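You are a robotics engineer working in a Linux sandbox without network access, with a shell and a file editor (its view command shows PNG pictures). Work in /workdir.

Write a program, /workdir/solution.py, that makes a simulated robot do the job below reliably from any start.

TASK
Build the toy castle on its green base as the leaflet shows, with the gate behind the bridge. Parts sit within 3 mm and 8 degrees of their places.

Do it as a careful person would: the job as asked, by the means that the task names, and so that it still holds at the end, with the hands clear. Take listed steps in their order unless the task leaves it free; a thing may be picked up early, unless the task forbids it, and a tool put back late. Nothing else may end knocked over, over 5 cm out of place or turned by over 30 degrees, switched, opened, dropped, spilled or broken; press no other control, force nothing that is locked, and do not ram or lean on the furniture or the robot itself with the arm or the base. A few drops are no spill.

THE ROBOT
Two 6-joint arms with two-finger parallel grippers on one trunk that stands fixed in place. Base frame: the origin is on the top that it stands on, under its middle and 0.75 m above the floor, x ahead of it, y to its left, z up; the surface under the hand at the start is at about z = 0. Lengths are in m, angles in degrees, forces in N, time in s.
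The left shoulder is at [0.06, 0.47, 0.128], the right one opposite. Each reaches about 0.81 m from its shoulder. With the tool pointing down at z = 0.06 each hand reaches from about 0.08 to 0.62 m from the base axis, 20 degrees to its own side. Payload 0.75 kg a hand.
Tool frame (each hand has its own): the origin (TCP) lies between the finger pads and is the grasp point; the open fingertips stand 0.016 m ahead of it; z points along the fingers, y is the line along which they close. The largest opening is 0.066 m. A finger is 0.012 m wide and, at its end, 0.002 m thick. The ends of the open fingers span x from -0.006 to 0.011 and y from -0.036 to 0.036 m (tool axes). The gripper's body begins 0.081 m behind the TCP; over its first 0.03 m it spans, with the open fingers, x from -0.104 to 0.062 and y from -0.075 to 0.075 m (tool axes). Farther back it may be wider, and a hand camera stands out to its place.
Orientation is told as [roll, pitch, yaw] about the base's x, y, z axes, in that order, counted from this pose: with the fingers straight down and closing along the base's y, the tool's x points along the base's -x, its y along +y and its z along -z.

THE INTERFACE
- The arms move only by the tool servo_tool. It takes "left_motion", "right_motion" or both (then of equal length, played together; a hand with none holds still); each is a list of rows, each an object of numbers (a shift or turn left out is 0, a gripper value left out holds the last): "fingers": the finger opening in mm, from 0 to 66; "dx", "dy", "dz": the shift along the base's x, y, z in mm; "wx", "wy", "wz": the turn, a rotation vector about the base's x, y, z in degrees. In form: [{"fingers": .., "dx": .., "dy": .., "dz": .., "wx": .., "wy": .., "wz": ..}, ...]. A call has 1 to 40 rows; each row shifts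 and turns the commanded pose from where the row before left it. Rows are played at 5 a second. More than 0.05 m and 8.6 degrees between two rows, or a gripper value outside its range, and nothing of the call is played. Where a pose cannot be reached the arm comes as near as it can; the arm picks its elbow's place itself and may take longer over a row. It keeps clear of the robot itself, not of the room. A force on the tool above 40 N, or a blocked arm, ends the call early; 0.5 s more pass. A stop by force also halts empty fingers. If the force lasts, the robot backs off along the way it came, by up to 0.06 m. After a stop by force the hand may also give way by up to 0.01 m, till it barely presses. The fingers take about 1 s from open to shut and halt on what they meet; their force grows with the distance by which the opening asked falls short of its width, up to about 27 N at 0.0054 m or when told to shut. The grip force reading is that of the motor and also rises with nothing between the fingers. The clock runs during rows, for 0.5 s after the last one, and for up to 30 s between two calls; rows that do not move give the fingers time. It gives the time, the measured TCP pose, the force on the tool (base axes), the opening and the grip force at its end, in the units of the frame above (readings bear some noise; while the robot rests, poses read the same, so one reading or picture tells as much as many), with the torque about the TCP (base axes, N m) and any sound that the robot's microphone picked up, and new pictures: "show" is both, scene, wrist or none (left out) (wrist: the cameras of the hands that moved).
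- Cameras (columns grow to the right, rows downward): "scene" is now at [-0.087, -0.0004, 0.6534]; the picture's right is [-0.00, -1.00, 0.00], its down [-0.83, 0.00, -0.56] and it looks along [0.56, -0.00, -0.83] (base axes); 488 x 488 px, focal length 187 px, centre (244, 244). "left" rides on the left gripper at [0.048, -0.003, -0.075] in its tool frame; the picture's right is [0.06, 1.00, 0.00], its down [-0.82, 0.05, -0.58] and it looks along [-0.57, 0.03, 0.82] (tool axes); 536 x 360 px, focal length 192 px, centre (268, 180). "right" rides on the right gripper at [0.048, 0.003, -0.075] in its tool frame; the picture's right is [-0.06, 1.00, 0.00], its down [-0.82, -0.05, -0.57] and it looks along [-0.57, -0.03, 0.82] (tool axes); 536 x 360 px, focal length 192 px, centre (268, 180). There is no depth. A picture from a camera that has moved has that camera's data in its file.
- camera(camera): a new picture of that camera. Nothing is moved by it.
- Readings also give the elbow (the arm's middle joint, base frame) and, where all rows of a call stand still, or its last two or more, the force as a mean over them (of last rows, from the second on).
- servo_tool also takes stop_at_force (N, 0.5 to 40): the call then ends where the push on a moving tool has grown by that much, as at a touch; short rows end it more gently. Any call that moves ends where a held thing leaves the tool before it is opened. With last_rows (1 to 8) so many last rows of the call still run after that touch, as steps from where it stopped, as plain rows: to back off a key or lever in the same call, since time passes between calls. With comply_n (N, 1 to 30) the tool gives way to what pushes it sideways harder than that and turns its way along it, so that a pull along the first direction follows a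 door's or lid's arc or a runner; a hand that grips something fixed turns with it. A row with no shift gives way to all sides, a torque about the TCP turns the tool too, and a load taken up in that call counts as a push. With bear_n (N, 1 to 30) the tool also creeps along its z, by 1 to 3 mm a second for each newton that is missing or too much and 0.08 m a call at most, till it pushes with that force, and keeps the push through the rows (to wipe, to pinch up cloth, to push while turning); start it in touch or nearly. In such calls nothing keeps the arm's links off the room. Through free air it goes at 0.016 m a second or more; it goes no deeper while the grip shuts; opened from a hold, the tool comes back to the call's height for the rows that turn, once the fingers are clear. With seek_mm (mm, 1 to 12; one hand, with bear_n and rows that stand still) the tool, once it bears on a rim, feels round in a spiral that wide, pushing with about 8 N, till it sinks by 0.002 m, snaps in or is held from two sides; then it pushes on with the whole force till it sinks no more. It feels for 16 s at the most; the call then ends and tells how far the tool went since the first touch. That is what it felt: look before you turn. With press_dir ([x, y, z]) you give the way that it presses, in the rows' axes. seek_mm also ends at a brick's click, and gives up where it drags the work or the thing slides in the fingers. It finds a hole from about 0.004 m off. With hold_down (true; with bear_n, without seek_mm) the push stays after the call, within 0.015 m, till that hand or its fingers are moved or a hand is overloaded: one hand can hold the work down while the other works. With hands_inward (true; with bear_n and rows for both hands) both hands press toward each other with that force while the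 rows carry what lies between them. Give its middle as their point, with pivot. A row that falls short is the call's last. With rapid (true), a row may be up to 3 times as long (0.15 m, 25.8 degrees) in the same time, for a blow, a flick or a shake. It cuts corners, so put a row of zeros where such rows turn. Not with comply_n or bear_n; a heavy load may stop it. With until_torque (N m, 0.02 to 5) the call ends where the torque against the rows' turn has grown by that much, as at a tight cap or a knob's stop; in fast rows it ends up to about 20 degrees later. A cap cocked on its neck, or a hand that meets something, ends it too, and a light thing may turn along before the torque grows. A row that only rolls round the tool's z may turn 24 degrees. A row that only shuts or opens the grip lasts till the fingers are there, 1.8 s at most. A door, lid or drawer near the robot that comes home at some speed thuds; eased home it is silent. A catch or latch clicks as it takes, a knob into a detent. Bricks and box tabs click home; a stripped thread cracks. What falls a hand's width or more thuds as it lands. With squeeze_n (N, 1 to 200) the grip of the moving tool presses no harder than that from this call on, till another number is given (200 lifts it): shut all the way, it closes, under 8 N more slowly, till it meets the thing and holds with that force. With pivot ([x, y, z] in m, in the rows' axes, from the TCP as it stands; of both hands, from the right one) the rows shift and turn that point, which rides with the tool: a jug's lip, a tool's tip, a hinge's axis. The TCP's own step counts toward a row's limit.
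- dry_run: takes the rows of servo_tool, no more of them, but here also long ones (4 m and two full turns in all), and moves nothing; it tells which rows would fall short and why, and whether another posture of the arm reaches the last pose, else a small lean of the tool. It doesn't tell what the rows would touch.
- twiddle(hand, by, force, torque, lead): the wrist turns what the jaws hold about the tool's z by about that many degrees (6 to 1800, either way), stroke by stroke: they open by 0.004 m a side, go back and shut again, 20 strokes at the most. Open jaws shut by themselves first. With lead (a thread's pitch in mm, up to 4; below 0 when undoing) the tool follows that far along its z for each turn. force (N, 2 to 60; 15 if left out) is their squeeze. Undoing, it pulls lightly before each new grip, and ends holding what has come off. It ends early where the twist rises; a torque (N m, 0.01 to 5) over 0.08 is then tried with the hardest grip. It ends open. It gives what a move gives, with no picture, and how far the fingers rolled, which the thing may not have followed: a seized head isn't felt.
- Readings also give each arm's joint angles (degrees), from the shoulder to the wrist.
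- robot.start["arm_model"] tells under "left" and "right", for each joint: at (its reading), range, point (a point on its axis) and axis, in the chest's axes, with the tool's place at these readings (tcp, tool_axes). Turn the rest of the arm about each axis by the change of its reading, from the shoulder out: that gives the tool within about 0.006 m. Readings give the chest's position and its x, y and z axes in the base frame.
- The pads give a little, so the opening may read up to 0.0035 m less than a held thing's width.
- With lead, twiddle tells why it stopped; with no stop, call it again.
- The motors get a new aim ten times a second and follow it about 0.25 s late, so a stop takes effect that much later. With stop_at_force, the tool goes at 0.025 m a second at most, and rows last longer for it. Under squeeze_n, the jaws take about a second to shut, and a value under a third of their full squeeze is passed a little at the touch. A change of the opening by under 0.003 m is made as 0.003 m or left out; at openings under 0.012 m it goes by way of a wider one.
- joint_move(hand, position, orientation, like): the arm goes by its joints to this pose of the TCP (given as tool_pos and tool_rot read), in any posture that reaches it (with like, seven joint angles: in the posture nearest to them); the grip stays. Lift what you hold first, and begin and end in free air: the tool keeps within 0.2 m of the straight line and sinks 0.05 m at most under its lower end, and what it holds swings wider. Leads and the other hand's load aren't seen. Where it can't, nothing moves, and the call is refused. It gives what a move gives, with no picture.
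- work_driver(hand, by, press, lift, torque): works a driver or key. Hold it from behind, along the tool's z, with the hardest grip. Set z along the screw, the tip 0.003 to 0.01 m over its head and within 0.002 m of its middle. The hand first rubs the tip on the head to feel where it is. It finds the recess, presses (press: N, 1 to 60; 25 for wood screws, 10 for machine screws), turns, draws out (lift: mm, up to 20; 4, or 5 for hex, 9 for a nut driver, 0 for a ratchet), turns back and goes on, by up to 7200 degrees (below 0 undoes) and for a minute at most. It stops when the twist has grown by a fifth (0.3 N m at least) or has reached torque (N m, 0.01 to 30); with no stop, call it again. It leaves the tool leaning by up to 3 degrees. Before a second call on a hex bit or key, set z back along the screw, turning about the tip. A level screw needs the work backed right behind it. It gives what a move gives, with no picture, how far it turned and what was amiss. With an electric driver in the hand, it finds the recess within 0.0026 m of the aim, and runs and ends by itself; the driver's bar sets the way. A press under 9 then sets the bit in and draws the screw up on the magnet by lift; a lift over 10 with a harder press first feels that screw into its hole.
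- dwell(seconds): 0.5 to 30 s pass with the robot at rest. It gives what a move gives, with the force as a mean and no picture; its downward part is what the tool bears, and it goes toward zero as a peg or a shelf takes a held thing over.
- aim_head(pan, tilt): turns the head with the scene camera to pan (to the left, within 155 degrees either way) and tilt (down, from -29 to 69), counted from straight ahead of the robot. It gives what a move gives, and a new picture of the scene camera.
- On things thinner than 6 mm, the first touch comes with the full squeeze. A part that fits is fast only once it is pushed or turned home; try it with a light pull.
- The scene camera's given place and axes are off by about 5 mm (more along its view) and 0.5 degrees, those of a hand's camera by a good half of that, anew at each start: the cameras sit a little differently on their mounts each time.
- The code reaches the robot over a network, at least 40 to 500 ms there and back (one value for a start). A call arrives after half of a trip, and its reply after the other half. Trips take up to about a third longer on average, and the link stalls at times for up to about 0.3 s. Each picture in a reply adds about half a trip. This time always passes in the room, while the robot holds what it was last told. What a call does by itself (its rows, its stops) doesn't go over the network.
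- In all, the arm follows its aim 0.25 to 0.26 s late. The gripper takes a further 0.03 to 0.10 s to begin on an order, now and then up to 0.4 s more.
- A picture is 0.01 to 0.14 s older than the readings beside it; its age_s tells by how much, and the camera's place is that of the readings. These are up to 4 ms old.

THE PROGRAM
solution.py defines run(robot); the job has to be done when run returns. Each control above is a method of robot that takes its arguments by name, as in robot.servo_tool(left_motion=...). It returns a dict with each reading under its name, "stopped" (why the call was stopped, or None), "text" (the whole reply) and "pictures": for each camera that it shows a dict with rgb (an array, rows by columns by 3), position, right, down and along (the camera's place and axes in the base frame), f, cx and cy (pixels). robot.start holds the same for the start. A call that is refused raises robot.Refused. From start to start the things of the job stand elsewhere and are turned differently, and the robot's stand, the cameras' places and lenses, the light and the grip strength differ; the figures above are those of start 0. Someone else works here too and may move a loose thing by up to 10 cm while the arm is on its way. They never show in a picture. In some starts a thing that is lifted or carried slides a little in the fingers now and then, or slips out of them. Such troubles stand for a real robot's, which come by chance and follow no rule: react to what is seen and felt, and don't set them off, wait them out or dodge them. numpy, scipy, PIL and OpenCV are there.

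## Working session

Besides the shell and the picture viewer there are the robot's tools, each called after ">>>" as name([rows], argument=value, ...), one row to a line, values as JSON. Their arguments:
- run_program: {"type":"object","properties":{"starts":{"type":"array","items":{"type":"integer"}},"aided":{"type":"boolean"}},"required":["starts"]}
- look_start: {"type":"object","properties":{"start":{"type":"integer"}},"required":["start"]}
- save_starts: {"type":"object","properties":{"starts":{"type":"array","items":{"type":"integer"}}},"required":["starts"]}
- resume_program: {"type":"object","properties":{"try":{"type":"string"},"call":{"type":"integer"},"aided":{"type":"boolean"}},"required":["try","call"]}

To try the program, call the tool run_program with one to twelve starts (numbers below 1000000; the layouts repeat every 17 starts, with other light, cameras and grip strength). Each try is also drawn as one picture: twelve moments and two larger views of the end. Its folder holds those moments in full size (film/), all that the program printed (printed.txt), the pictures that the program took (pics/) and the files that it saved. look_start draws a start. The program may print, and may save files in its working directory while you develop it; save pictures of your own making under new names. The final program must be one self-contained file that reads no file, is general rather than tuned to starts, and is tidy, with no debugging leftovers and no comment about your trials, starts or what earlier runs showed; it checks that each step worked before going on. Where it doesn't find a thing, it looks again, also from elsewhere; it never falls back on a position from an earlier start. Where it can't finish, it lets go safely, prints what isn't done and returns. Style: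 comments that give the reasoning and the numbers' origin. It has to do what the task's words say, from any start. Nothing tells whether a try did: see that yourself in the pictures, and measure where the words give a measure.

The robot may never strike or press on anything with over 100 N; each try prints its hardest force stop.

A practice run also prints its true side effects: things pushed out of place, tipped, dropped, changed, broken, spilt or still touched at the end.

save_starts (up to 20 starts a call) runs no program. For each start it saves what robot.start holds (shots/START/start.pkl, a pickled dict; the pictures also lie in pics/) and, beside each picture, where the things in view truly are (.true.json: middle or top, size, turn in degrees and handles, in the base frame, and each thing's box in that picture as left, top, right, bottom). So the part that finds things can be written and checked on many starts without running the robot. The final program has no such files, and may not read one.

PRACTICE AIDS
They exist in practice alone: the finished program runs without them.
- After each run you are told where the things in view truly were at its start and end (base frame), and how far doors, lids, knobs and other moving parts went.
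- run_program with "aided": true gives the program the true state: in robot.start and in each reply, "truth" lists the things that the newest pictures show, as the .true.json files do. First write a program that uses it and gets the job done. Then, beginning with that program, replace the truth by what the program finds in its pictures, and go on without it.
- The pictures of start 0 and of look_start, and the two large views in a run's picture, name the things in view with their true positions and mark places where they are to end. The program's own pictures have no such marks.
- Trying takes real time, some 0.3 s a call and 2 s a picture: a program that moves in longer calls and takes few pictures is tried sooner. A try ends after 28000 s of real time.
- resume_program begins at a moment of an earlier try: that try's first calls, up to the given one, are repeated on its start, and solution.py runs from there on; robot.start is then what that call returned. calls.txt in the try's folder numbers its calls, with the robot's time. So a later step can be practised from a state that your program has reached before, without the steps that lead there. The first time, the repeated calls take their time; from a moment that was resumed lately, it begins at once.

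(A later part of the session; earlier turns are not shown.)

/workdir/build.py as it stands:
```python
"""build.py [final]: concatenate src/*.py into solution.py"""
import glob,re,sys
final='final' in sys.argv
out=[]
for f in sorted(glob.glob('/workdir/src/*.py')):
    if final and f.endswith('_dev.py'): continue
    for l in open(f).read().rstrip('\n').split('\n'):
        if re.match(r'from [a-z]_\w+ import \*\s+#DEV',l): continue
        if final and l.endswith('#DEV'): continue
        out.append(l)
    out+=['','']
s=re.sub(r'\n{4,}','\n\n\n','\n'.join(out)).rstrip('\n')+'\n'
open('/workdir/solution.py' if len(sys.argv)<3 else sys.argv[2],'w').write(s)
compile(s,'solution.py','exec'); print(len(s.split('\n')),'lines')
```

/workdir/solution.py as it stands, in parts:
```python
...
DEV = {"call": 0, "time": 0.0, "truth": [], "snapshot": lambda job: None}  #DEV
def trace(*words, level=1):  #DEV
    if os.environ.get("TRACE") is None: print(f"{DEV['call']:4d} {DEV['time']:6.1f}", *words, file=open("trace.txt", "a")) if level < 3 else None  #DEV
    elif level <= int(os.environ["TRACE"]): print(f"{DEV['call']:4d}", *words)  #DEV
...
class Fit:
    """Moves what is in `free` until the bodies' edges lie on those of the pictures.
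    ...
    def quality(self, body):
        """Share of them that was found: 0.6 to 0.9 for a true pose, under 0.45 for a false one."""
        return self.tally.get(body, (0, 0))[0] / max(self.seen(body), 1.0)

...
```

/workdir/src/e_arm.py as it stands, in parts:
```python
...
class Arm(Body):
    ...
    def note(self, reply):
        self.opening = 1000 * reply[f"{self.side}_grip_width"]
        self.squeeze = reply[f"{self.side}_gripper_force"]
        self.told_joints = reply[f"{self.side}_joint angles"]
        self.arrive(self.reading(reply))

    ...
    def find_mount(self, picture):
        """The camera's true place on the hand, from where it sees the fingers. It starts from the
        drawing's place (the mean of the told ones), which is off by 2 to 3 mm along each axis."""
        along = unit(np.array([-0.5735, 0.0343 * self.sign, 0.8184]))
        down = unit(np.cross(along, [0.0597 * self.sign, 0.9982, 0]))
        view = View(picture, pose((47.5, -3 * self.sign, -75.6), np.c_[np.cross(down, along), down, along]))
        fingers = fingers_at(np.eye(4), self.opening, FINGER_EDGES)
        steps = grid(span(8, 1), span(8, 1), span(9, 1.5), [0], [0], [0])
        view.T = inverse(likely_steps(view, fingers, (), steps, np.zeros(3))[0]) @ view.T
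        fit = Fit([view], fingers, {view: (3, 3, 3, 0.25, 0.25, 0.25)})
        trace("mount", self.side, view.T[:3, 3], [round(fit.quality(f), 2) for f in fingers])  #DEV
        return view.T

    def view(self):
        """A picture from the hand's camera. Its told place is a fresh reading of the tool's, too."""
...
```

```bash
cd /workdir && python - <<'E'
p='src/e_arm.py'; s=open(p).read()
s=s.replace('''        fit = Fit([view], fingers, {view: (3, 3, 3, 0.25, 0.25, 0.25)})
        trace("mount", self.side, view.T[:3, 3], [round(fit.quality(f), 2) for f in fingers])  #DEV
''','''        Fit([view], fingers, {view: (3, 3, 3, 0.25, 0.25, 0.25)})
        trace("mount", self.side, view.T[:3, 3])  #DEV
''')
s=s.replace('''        self.squeeze = reply[f"{self.side}_gripper_force"]\n''','''        self.squeeze = reply[f"{self.side}_gripper_force"]  #DEV\n''')
open(p,'w').write(s)
E
grep -n "squeeze" src/*.py; python build.py final && python -m pyflakes solution.py 2>&1 | head; grep -n "DEV\|trace(" solution.py | head; ls resume.txt drop.txt 2>&1; sed -n 1,260p solution.py
```

```text
src/e_arm.py:117:        self.squeeze = reply[f"{self.side}_gripper_force"]  #DEV
src/h_job.py:44:# light squeeze may let it slide and a hard one drive it out, so after a slip the other is tried.
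src/h_job.py:268:        arm.set_fingers(0, squeeze_n=ROOF_SQUEEZES[self.roof_slips % 2] if part.kind == "roof" else SQUEEZE)
src/h_job.py:269:        trace(" closed", arm.opening, grip.width, arm.squeeze)  #DEV
2203 lines
python3.13: No module named pyflakes
ls: cannot access 'resume.txt': No such file or directory
ls: cannot access 'drop.txt': No such file or directory
"""Builds the toy castle on its green base, in the order of the leaflet.

The pegs and slots leave about 1 mm of play, but the arms' readings are off by many times that. So
nothing is done by the readings alone. The program has a model of each part's edges, and fits it to
the hands' pictures: that tells where the parts are, how one sits in the fingers, and what the
readings get wrong. A part is lined up over its place by sight, lowered softly, and looked at once
it is let go. After any trouble the hands are emptied, the castle is checked, what is missing is
searched for, and the work goes on from what is then seen.

From the top down: poses and shapes, the kit and the robot, fitting and searching in pictures, an
arm, the scene, the planning of grips and ways, and the job itself.
"""
import collections
import contextlib
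import copy
import functools
import itertools

import cv2
import numpy as np
from scipy.linalg import block_diag
from scipy.spatial import ConvexHull, cKDTree
from scipy.spatial.transform import Rotation

# ---------------------------------------------------------------------------------------------
# Poses. Lengths are in mm and angles in degrees throughout; a pose is a 4 x 4 matrix.
# ---------------------------------------------------------------------------------------------

UP = np.array([0.0, 0.0, 1.0])


def turn(*rotvec):
    """Rotation matrix of a rotation vector."""
    return cv2.Rodrigues(np.radians(np.array(rotvec, float).reshape(3)))[0]


def rotvec(R):
    return np.degrees(Rotation.from_matrix(R[:3, :3]).as_rotvec())


def pose(p=(0, 0, 0), R=None, yaw=0.0):
    T = np.eye(4)
    T[:3, :3] = turn(0, 0, yaw) if R is None else R
    T[:3, 3] = p
    return T


def as_pose(six):
    return pose(six[:3], turn(six[3:]))


def inverse(T):
    return pose(-T[:3, :3].T @ T[:3, 3], T[:3, :3].T)


def carry(T, points):
    return np.asarray(points, float) @ T[:3, :3].T + T[:3, 3]


def shifted(T, shift):
    return pose(T[:3, 3] + shift, T[:3, :3])


def nudge(step, pivot):
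    """The motion that turns by step[3:] about the pivot and then shifts by step[:3]."""
    R = turn(step[3:])
    return pose(pivot + step[:3] - R @ pivot, R)


def offset(A, B):
    """Shift and turn that lead from pose A to pose B, as six numbers."""
    return np.r_[B[:3, 3] - A[:3, 3], rotvec(B[:3, :3] @ A[:3, :3].T)]


def between(A, B, share):
    return nudge(share * offset(A, B), A[:3, 3]) @ A


def norm(v):
    return float(np.linalg.norm(v))


def unit(v):
    return v / np.maximum(np.linalg.norm(v, axis=-1, keepdims=True), 1e-9)


def yaw_of(T):
    return float(np.degrees(np.arctan2(T[1, 0], T[0, 0])))


def lean_of(T):
    return float(np.degrees(np.arccos(np.clip(T[2, 2], -1, 1))))


def grid(*axes):
    return np.array(list(itertools.product(*axes)), float)


def span(half, step):
    return np.arange(-(half // step), half // step + 1) * step


# ---------------------------------------------------------------------------------------------
# Shapes: unions of convex solids, with points along their edges to look for in the pictures.
# ---------------------------------------------------------------------------------------------

class Solid:
    """Convex hull of some corners. Edges bent by less than `smooth` only show as its outline."""

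    def __init__(self, corners, smooth=0.0):
        self.corners, self.smooth = np.asarray(corners, float), smooth
        planes = []
        for plane in ConvexHull(self.corners).equations:
            if not any(np.allclose(plane, known, atol=1e-5) for known in planes):
                planes.append(plane)
        self.planes = np.array(planes)
        self.middle = (self.corners.min(0) + self.corners.max(0)) / 2
        self.radius = np.linalg.norm(self.corners - self.middle, axis=1).max()

    def distance(self, points):
        """Signed distance, exact in front of a face and a little short near edges."""
        return (points @ self.planes[:, :3].T + self.planes[:, 3]).max(-1)

    def edges(self):
        on = np.abs(self.corners @ self.planes[:, :3].T + self.planes[:, 3]) < 1e-4
        for i, j in itertools.combinations(range(len(self.corners)), 2):
            faces = np.flatnonzero(on[i] & on[j])
            if len(faces) == 2:
                left, right = self.planes[faces, :3]
                soft = left @ right > np.cos(np.radians(self.smooth))
                yield self.corners[i], self.corners[j], left, right, soft


class Shape:
    """Solids plus painted lines (start, end, normal of the face that bears them)."""

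    def __init__(self, solids, lines=(), spacing=2.0):
        self.solids = solids
        lines = np.array(lines, float).reshape(-1, 3, 3)
        self.corners = np.vstack([s.corners for s in solids] or list(lines[:, :2]))
        self.middle = (self.corners.min(0) + self.corners.max(0)) / 2
        self.radius = np.linalg.norm(self.corners - self.middle, axis=1).max()
        edges = [edge for solid in solids for edge in solid.edges()]
        edges += [(a, b, n, n, False) for a, b, n in lines]
        rows = []
        for k, (a, b, left, right, soft) in enumerate(edges):
            count = max(1, round(norm(b - a) / spacing))
            for share in (np.arange(count) + 0.5) / count:
                rows.append([*(a + share * (b - a)), *(b - a) / count, *left, *right, soft, k])
        rows = np.array(rows)
        # Probe a small circle round each point. Where solids meet flush, or the point is buried,
        # there is no edge to see; elsewhere the free probes tell the way out of the material.
        along = unit(rows[:, 3:6])
        angles = np.radians(np.arange(24) * 15 + 4)[:, None, None]
        circle = np.cos(angles) * rows[:, 6:9] + np.sin(angles) * np.cross(along, rows[:, 6:9])
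        free = self.distance(rows[:, :3] + 0.1 * circle) > 0
        painted = (rows[:, 6:9] == rows[:, 9:12]).all(1)
        real = (free.sum(0) > 1) & ((free.sum(0) != 12) | painted)
        rows = rows[real]
        self.points, self.steps = rows[:, :3], rows[:, 3:6]
        self.left, self.right = rows[:, 6:9], rows[:, 9:12]
        self.soft, self.edge = rows[:, 12] > 0, rows[:, 13].astype(int)
        self.out = unit((circle * free[..., None]).sum(0) + 1e-3 * circle[0])[real]
        # A thinner set of points for clearances, and some inside for the colour and the balance.
        skin = np.vstack([self.corners, self.points])
        self.skin = skin[np.unique(skin // 4, axis=0, return_index=True)[1]]
        cloud = np.random.default_rng(0).uniform(self.corners.min(0), self.corners.max(0), (4000, 3))
        self.inside = cloud[self.distance(cloud) < 0]

    def distance(self, points):
        distance = np.full(points.shape[:-1], np.inf)
        for solid in self.solids:
            distance = np.minimum(distance, solid.distance(points))
        return distance

    def meets(self, eye, rays):
        """At which share of each line from the eye to eye + ray it meets the shape; 1 if it does not."""
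        shares, ways = np.ones(len(rays)), unit(rays)
        for solid in self.solids:
            to = solid.middle - eye
            near = np.flatnonzero(to @ to - np.maximum(ways @ to, 0) ** 2 < solid.radius ** 2)
            if near.size:
                rate = rays[near] @ solid.planes[:, :3].T
                rate[rate == 0] = 1e-12
                t = -(solid.planes[:, :3] @ eye + solid.planes[:, 3]) / rate
                enters, leaves = np.where(rate < 0, t, 0).max(1), np.where(rate > 0, t, 1).min(1, initial=1)
                shares[near] = np.minimum(shares[near], np.where(enters < leaves, enters, 1))
        return shares


def rings(levels, sides, at=(0, 0)):
    """Corners of regular polygons given as (z, width); the first corner points along x."""
    angles = np.arange(sides) * 2 * np.pi / sides
    stretch = 1 / np.cos(np.pi / 6) if sides == 6 else 1.0  # hexagons are measured across flats
    return [(at[0] + stretch * width / 2 * np.cos(a), at[1] + stretch * width / 2 * np.sin(a), z)
            for z, width in levels for a in angles]


def hexagon(*levels, at=(0, 0)):
    return Solid(rings(levels, 6, at))


def cylinder(*levels, at=(0, 0)):
    return Solid(rings(levels, 16, at), 30)


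def box(xs, ys, zs):
    return Solid(grid(xs, ys, zs))


def polyline(points, normal):
    return [(a, b, normal) for a, b in zip(points[:-1], points[1:])]


# ---------------------------------------------------------------------------------------------
# The kit, measured from close pictures to about 0.3 mm. Each part stands on z = 0 of its frame.
# ---------------------------------------------------------------------------------------------

PLATE, STUD_CIRCLE, PINS = 12.0, 85.0, (-65.0, -95.0)
TOWER_SHOULDER, TURRET_CAP, KEEP_CAP = 61.8, 45.0, 127.9


def polar(radius, angle, z=0.0):
    return turn(0, 0, angle) @ [radius, 0, z]


def loop(points, normal):
    return polyline([*points, points[0]], normal)


def mouth(width, sides=6):
    return loop(rings([(0, width)], sides), -UP)


def windows(radius, half, sill, spring):
    arch = [(half * np.cos(a), spring + half * np.sin(a)) for a in np.radians(np.arange(0, 181, 45))]
    return [line for R in (turn(0, 0, a) for a in range(30, 360, 60))
            for line in loop([R @ [radius, y, z] for y, z in [(half, sill), *arch, (-half, sill)]], R[:, 0])]


def base_shape():
    """x points to the rear stud; sand, moat and path are painted on."""
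    plate = [turn(0, 0, a) @ [half, side * (half * np.tan(np.pi / 6) - 4), z]
             for z, half in ((0, 125.6), (PLATE - 0.6, 125.6), (PLATE, 125.0))
             for a in range(0, 360, 60) for side in (-1, 1)]
    solids = [Solid(plate, 35), hexagon((PLATE, 26.6), (23.9, 26.6), (26.2, 23))]
    solids += [hexagon((PLATE, 44.6), (21.85, 44.6), (24.1, 40.8), at=polar(STUD_CIRCLE, a))
               for a in (0, 120, 240)]
    solids += [cylinder((PLATE, 5.7), (20.5, 5.7), (22, 3.4), at=(x, 0)) for x in PINS]
    lines = loop([polar(STUD_CIRCLE, a, PLATE) for a in (0, 120, 240)], UP)
    lines += [((x, -y, PLATE), (x, y, PLATE), UP) for x, y in ((-61.3, 70), (-94.3, 80))]
    lines += polyline([(x, y, PLATE) for x, y in ((-123, 20.3), (-97.7, 20.3), (-97.7, -20.3), (-123, -20.3))], UP)
    return Shape(solids, lines)


def tower_shape():
    """x points between the two slots, which is toward the castle's middle."""
    solids = [hexagon((0, 52.1), (TOWER_SHOULDER, 52.1)),
              hexagon((TOWER_SHOULDER, 44.75), (67.8, 44.75), (70, 40.9))]
    solids += [Solid([turn(0, 0, a) @ [x, side * y, z] for x in (25.5, 32.8) for y in (6.7, 9.5) for z in (0, 55.3)])
```

>>> run_program(starts=[100,101,102,103,104,105], aided=false)

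```text
start 100: the program ran to its end; ended at 849 s after 591 calls; force stops 0; side effects: none; picture: runs/033_start100/film.png
truly, at the start (base frame, m): castle base middle [0.33, 0.015, 0.013], turned -90.0 degrees; grey tower middle [0.238, 0.214, 0.035], turned -88.0 degrees; cream turret middle [0.354, 0.221, 0.035], turned -95.0 degrees; brown roof middle [0.321, -0.203, 0.05], turned -46.0 degrees; grey tower middle [0.16, 0.318, 0.035], turned 28.0 degrees; cream turret middle [0.296, 0.313, 0.035], turned -52.0 degrees; brown roof middle [0.335, -0.329, 0.05], turned -81.0 degrees; grey tower middle [0.231, 0.456, 0.035], turned 152.0 degrees; cream turret middle [0.401, 0.397, 0.035], turned -121.0 degrees; brown roof middle [0.335, -0.458, 0.05], turned -76.0 degrees; beige gate middle [0.166, -0.1, 0.029], turned -85.0 degrees; grey battlement middle [0.171, -0.24, 0.029], turned -113.0 degrees; grey battlement middle [0.24, -0.436, 0.029], turned -55.0 degrees; white keep middle [0.447, 0.207, 0.07], turned -95.0 degrees; red flag middle [0.408, 0.29, 0.035], turned -96.0 degrees; brown bridge middle [0.423, -0.179, 0.009], turned -95.0 degrees
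truly, at the end (base frame, m): castle base middle [0.33, 0.015, 0.013], turned -90.0 degrees; grey tower middle [0.29, 0.085, 0.047], turned -90.0 degrees; cream turret middle [0.287, -0.058, 0.109], turned -151.0 degrees; brown roof middle [0.288, 0.087, 0.169], turned 59.0 degrees; grey tower middle [0.411, 0.015, 0.047], turned 150.0 degrees; cream turret middle [0.288, 0.088, 0.109], turned 30.0 degrees; brown roof middle [0.414, 0.014, 0.169], turned 59.0 degrees; grey tower middle [0.289, -0.055, 0.047], turned 29.0 degrees; cream turret middle [0.414, 0.015, 0.109], turned -150.0 degrees; brown roof middle [0.287, -0.058, 0.169], turned -121.0 degrees; beige gate middle [0.289, 0.016, 0.041], turned -91.0 degrees; grey battlement middle [0.351, -0.023, 0.041], turned -150.0 degrees; grey battlement middle [0.352, 0.051, 0.041], turned -31.0 degrees; white keep middle [0.33, 0.015, 0.082], turned -90.0 degrees; red flag middle [0.33, 0.006, 0.175], turned -90.0 degrees; brown bridge middle [0.25, 0.015, 0.021], turned 90.0 degrees
The castle is built.

start 101: the program ran to its end; ended at 1068 s after 563 calls; force stops 0; side effects: none; picture: runs/033_start101/film.png
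truly, at the start (base frame, m): castle base middle [0.326, 0.009, 0.013], turned -93.0 degrees; grey tower middle [0.22, 0.213, 0.035], turned -94.0 degrees; cream turret middle [0.336, 0.22, 0.035], turned -83.0 degrees; brown roof middle [0.328, -0.204, 0.05], turned -72.0 degrees; grey tower middle [0.169, 0.316, 0.035], turned 29.0 degrees; cream turret middle [0.329, 0.333, 0.035], turned -111.0 degrees; brown roof middle [0.3, -0.325, 0.05], turned -68.0 degrees; grey tower middle [0.246, 0.431, 0.035], turned 147.0 degrees; cream turret middle [0.475, 0.358, 0.035], turned -100.0 degrees; brown roof middle [0.393, -0.45, 0.05], turned -80.0 degrees; beige gate middle [0.166, -0.096, 0.029], turned -100.0 degrees; grey battlement middle [0.159, -0.272, 0.029], turned -55.0 degrees; grey battlement middle [0.203, -0.461, 0.029], turned -57.0 degrees; white keep middle [0.507, 0.149, 0.07], turned -97.0 degrees; red flag middle [0.43, 0.202, 0.035], turned -104.0 degrees; brown bridge middle [0.464, -0.197, 0.009], turned -105.0 degrees
truly, at the end (base frame, m): castle base middle [0.326, 0.009, 0.013], turned -93.0 degrees; grey tower middle [0.289, 0.081, 0.047], turned -93.0 degrees; cream turret middle [0.281, -0.062, 0.109], turned -153.0 degrees; brown roof middle [0.281, -0.062, 0.169], turned -123.0 degrees; grey tower middle [0.283, -0.06, 0.047], turned 27.0 degrees; cream turret middle [0.287, 0.085, 0.109], turned -33.0 degrees; brown roof middle [0.41, 0.004, 0.169], turned -123.0 degrees; grey tower middle [0.407, 0.006, 0.047], turned 147.0 degrees; cream turret middle [0.41, 0.005, 0.109], turned -93.0 degrees; brown roof middle [0.286, 0.085, 0.169], turned -123.0 degrees; beige gate middle [0.284, 0.011, 0.041], turned -92.0 degrees; grey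 battlement middle [0.346, -0.029, 0.041], turned 27.0 degrees; grey battlement middle [0.349, 0.045, 0.041], turned -32.0 degrees; white keep middle [0.327, 0.009, 0.082], turned -93.0 degrees; red flag middle [0.326, -0.001, 0.175], turned -92.0 degrees; brown bridge middle [0.246, 0.012, 0.021], turned -93.0 degrees
The castle is built.

start 102: the program ran to its end; ended at 924 s after 616 calls; force stops 0; side effects: none; picture: runs/033_start102/film.png
truly, at the start (base frame, m): castle base middle [0.319, 0.009, 0.013], turned -92.0 degrees; grey tower middle [0.25, 0.221, 0.035], turned -115.0 degrees; cream turret middle [0.342, 0.21, 0.035], turned -86.0 degrees; brown roof middle [0.326, -0.21, 0.05], turned -46.0 degrees; grey tower middle [0.247, 0.318, 0.035], turned 30.0 degrees; cream turret middle [0.351, 0.294, 0.035], turned -93.0 degrees; brown roof middle [0.45, -0.362, 0.05], turned -22.0 degrees; grey tower middle [0.124, 0.287, 0.035], turned 155.0 degrees; cream turret middle [0.325, 0.454, 0.035], turned -96.0 degrees; brown roof middle [0.302, -0.424, 0.05], turned -70.0 degrees; beige gate middle [0.149, -0.168, 0.029], turned -116.0 degrees; grey battlement middle [0.208, -0.232, 0.029], turned -96.0 degrees; grey battlement middle [0.207, -0.37, 0.029], turned -99.0 degrees; white keep middle [0.423, 0.204, 0.07], turned -107.0 degrees; brown bridge middle [0.439, -0.199, 0.009], turned -98.0 degrees
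truly, at the end (base frame, m): castle base middle [0.319, 0.01, 0.013], turned -92.0 degrees; grey tower middle [0.28, 0.081, 0.047], turned -92.0 degrees; cream turret middle [0.404, 0.006, 0.109], turned 88.0 degrees; brown roof middle [0.274, -0.064, 0.169], turned -122.0 degrees; grey tower middle [0.276, -0.06, 0.047], turned 28.0 degrees; cream turret middle [0.274, -0.063, 0.109], turned -152.0 degrees; brown roof middle [0.279, 0.085, 0.169], turned -62.0 degrees; grey tower middle [0.4, 0.006, 0.047], turned 148.0 degrees; cream turret middle [0.279, 0.084, 0.109], turned 88.0 degrees; brown roof middle [0.404, 0.006, 0.169], turned -123.0 degrees; beige gate middle [0.277, 0.011, 0.041], turned -92.0 degrees; grey battlement middle [0.34, -0.029, 0.041], turned -152.0 degrees; grey battlement middle [0.341, 0.046, 0.041], turned -33.0 degrees; white keep middle [0.319, 0.009, 0.082], turned -152.0 degrees; red flag middle [0.319, 0.0, 0.175], turned -92.0 degrees; brown bridge middle [0.24, 0.013, 0.021], turned -92.0 degrees
Trouble: the tower is not where it was.
The castle is built.

start 103: the program ran to its end; ended at 1335 s after 725 calls; force stops 1, the hardest at 43 N; side effects: none; picture: runs/033_start103/film.png
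truly, at the start (base frame, m): castle base middle [0.333, 0.0, 0.013], turned -90.0 degrees; grey tower middle [0.194, 0.204, 0.035], turned -106.0 degrees; cream turret middle [0.348, 0.205, 0.035], turned -110.0 degrees; brown roof middle [0.31, -0.217, 0.05], turned -66.0 degrees; grey tower middle [0.215, 0.3, 0.035], turned 36.0 degrees; cream turret middle [0.346, 0.325, 0.035], turned -92.0 degrees; brown roof middle [0.323, -0.332, 0.05], turned -60.0 degrees; grey tower middle [0.26, 0.408, 0.035], turned 176.0 degrees; cream turret middle [0.467, 0.43, 0.035], turned -111.0 degrees; brown roof middle [0.448, -0.309, 0.05], turned -72.0 degrees; beige gate middle [0.218, -0.185, 0.029], turned -76.0 degrees; grey battlement middle [0.157, -0.271, 0.029], turned -72.0 degrees; grey battlement middle [0.205, -0.428, 0.029], turned -74.0 degrees; white keep middle [0.433, 0.207, 0.07], turned -87.0 degrees; red flag middle [0.45, 0.271, 0.035], turned -70.0 degrees; brown bridge middle [0.409, -0.213, 0.009], turned -110.0 degrees
truly, at the end (base frame, m): castle base middle [0.334, -0.001, 0.013], turned -90.0 degrees; grey tower middle [0.293, 0.068, 0.047], turned -90.0 degrees; cream turret middle [0.419, -0.002, 0.109], turned -90.0 degrees; brown roof middle [0.291, -0.075, 0.169], turned -121.0 degrees; grey tower middle [0.293, -0.072, 0.047], turned 30.0 degrees; cream turret middle [0.291, 0.072, 0.109], turned 150.0 degrees; brown roof middle [0.291, 0.071, 0.169], turned -120.0 degrees; grey tower middle [0.415, -0.001, 0.047], turned 150.0 degrees; cream turret middle [0.291, -0.075, 0.109], turned 150.0 degrees; brown roof middle [0.419, -0.002, 0.169], turned -120.0 degrees; beige gate middle [0.292, -0.001, 0.041], turned -90.0 degrees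; grey battlement middle [0.355, -0.038, 0.041], turned -150.0 degrees; grey battlement middle [0.356, 0.035, 0.041], turned -30.0 degrees; white keep middle [0.334, -0.001, 0.082], turned -90.0 degrees; red flag middle [0.334, -0.01, 0.175], turned -91.0 degrees; brown bridge middle [0.253, -0.001, 0.021], turned 90.0 degrees
Trouble: things are not where they were, near the gate.
Trouble: stopped in row 7 (left hand): the force on the tool passed its limit at 43 N (the readings are from after the stop); the commanded pose is now the measured one.
Trouble: the turret is not where the fingers are to shut.
The castle is built.

start 104: the program ran to its end; ended at 986 s after 679 calls; force stops 0; side effects: none; picture: runs/033_start104/film.png
truly, at the start (base frame, m): castle base middle [0.369, 0.009, 0.013], turned -89.0 degrees; grey tower middle [0.154, 0.165, 0.035], turned -77.0 degrees; cream turret middle [0.311, 0.21, 0.035], turned -64.0 degrees; brown roof middle [0.319, -0.222, 0.05], turned -69.0 degrees; grey tower middle [0.166, 0.317, 0.035], turned 11.0 degrees; cream turret middle [0.294, 0.299, 0.035], turned -94.0 degrees; brown roof middle [0.323, -0.332, 0.05], turned -60.0 degrees; grey tower middle [0.249, 0.43, 0.035], turned 162.0 degrees; cream turret middle [0.369, 0.416, 0.035], turned -83.0 degrees; brown roof middle [0.419, -0.48, 0.05], turned -86.0 degrees; beige gate middle [0.116, -0.039, 0.029], turned -68.0 degrees; grey battlement middle [0.215, -0.291, 0.029], turned -58.0 degrees; grey battlement middle [0.135, -0.301, 0.029], turned -99.0 degrees; white keep middle [0.459, 0.209, 0.07], turned -87.0 degrees; red flag middle [0.439, 0.282, 0.035], turned -123.0 degrees; brown bridge middle [0.422,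 -0.208, 0.009], turned -113.0 degrees
truly, at the end (base frame, m): castle base middle [0.369, 0.009, 0.013], turned -89.0 degrees; grey tower middle [0.326, 0.078, 0.047], turned -88.0 degrees; cream turret middle [0.454, 0.011, 0.109], turned 151.0 degrees; brown roof middle [0.328, -0.067, 0.169], turned -118.0 degrees; grey tower middle [0.45, 0.011, 0.047], turned 151.0 degrees; cream turret middle [0.328, -0.067, 0.109], turned -148.0 degrees; brown roof middle [0.324, 0.082, 0.169], turned -118.0 degrees; grey tower middle [0.33, -0.063, 0.047], turned 32.0 degrees; cream turret middle [0.324, 0.081, 0.109], turned -28.0 degrees; brown roof middle [0.455, 0.011, 0.169], turned -118.0 degrees; beige gate middle [0.326, 0.007, 0.041], turned -89.0 degrees; grey battlement middle [0.391, -0.028, 0.041], turned 32.0 degrees; grey battlement middle [0.389, 0.047, 0.041], turned 151.0 degrees; white keep middle [0.369, 0.009, 0.082], turned -149.0 degrees; red flag middle [0.37, -0.001, 0.175], turned -88.0 degrees; brown bridge middle [0.289, 0.006, 0.021], turned -88.0 degrees
Trouble: the battlement has slid too far in the fingers.
Trouble: the roof is not where the fingers are to shut.
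The castle is built.

start 105: the program ran to its end; ended at 1609 s after 1094 calls; force stops 0; side effects: none; picture: runs/033_start105/film.png
truly, at the start (base frame, m): castle base middle [0.321, 0.009, 0.013], turned -93.0 degrees; grey tower middle [0.12, 0.095, 0.035], turned -56.0 degrees; cream turret middle [0.244, 0.23, 0.035], turned -64.0 degrees; brown roof middle [0.315, -0.212, 0.05], turned -60.0 degrees; grey tower middle [0.138, 0.308, 0.035], turned 34.0 degrees; cream turret middle [0.337, 0.263, 0.035], turned -89.0 degrees; brown roof middle [0.307, -0.332, 0.05], turned -64.0 degrees; grey tower middle [0.25, 0.373, 0.035], turned 127.0 degrees; cream turret middle [0.378, 0.391, 0.035], turned -103.0 degrees; brown roof middle [0.427, -0.467, 0.05], turned -76.0 degrees; beige gate middle [0.144, -0.104, 0.029], turned -66.0 degrees; grey battlement middle [0.146, -0.233, 0.029], turned -96.0 degrees; grey battlement middle [0.2, -0.432, 0.029], turned -67.0 degrees; white keep middle [0.427, 0.209, 0.07], turned -85.0 degrees; red flag middle [0.496, 0.203, 0.035], turned -77.0 degrees; brown bridge middle [0.429, -0.197, 0.009], turned -92.0 degrees
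truly, at the end (base frame, m): castle base middle [0.321, 0.009, 0.013], turned -94.0 degrees; grey tower middle [0.402, 0.004, 0.047], turned 146.0 degrees; cream turret middle [0.405, 0.003, 0.109], turned 146.0 degrees; brown roof middle [0.315, -0.212, 0.05], turned -60.0 degrees; grey tower middle [0.284, 0.081, 0.047], turned -94.0 degrees; cream turret middle [0.192, -0.149, 0.035], turned -50.0 degrees; brown roof middle [0.307, -0.332, 0.05], turned -64.0 degrees; grey tower middle [0.277, -0.059, 0.047], turned 25.0 degrees; cream turret middle [0.378, 0.391, 0.035], turned -103.0 degrees; brown roof middle [0.427, -0.467, 0.05], turned -76.0 degrees; beige gate middle [0.279, 0.011, 0.041], turned -93.0 degrees; grey battlement middle [0.34, -0.029, 0.041], turned -152.0 degrees; grey battlement middle [0.344, 0.045, 0.041], turned -33.0 degrees; white keep middle [0.321, 0.009, 0.082], turned -153.0 degrees; red flag middle [0.496, 0.203, 0.035], turned -77.0 degrees; brown bridge middle [0.242, 0.014, 0.021], turned -93.0 degrees
Trouble: the tower is not where the fingers are to shut.
A viewpoint is left out: the left arm would meet the robot.
Trouble: the tower is not where it was.
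Trouble: the turret does not go in.
Trouble: the tower is not where it was.
Trouble: things are not where they were, near the turret.
Trouble: the tower is not where it was.
Trouble: the tower is not where it was.
Trouble: the tower is not where it was.
Trouble: the tower is not where it was.
Trouble: the tower is not where it was.
Trouble: the tower is not where it was.
Trouble: the tower is not where it was.
Not done: turret, turret, flag, roof, roof, roof
```

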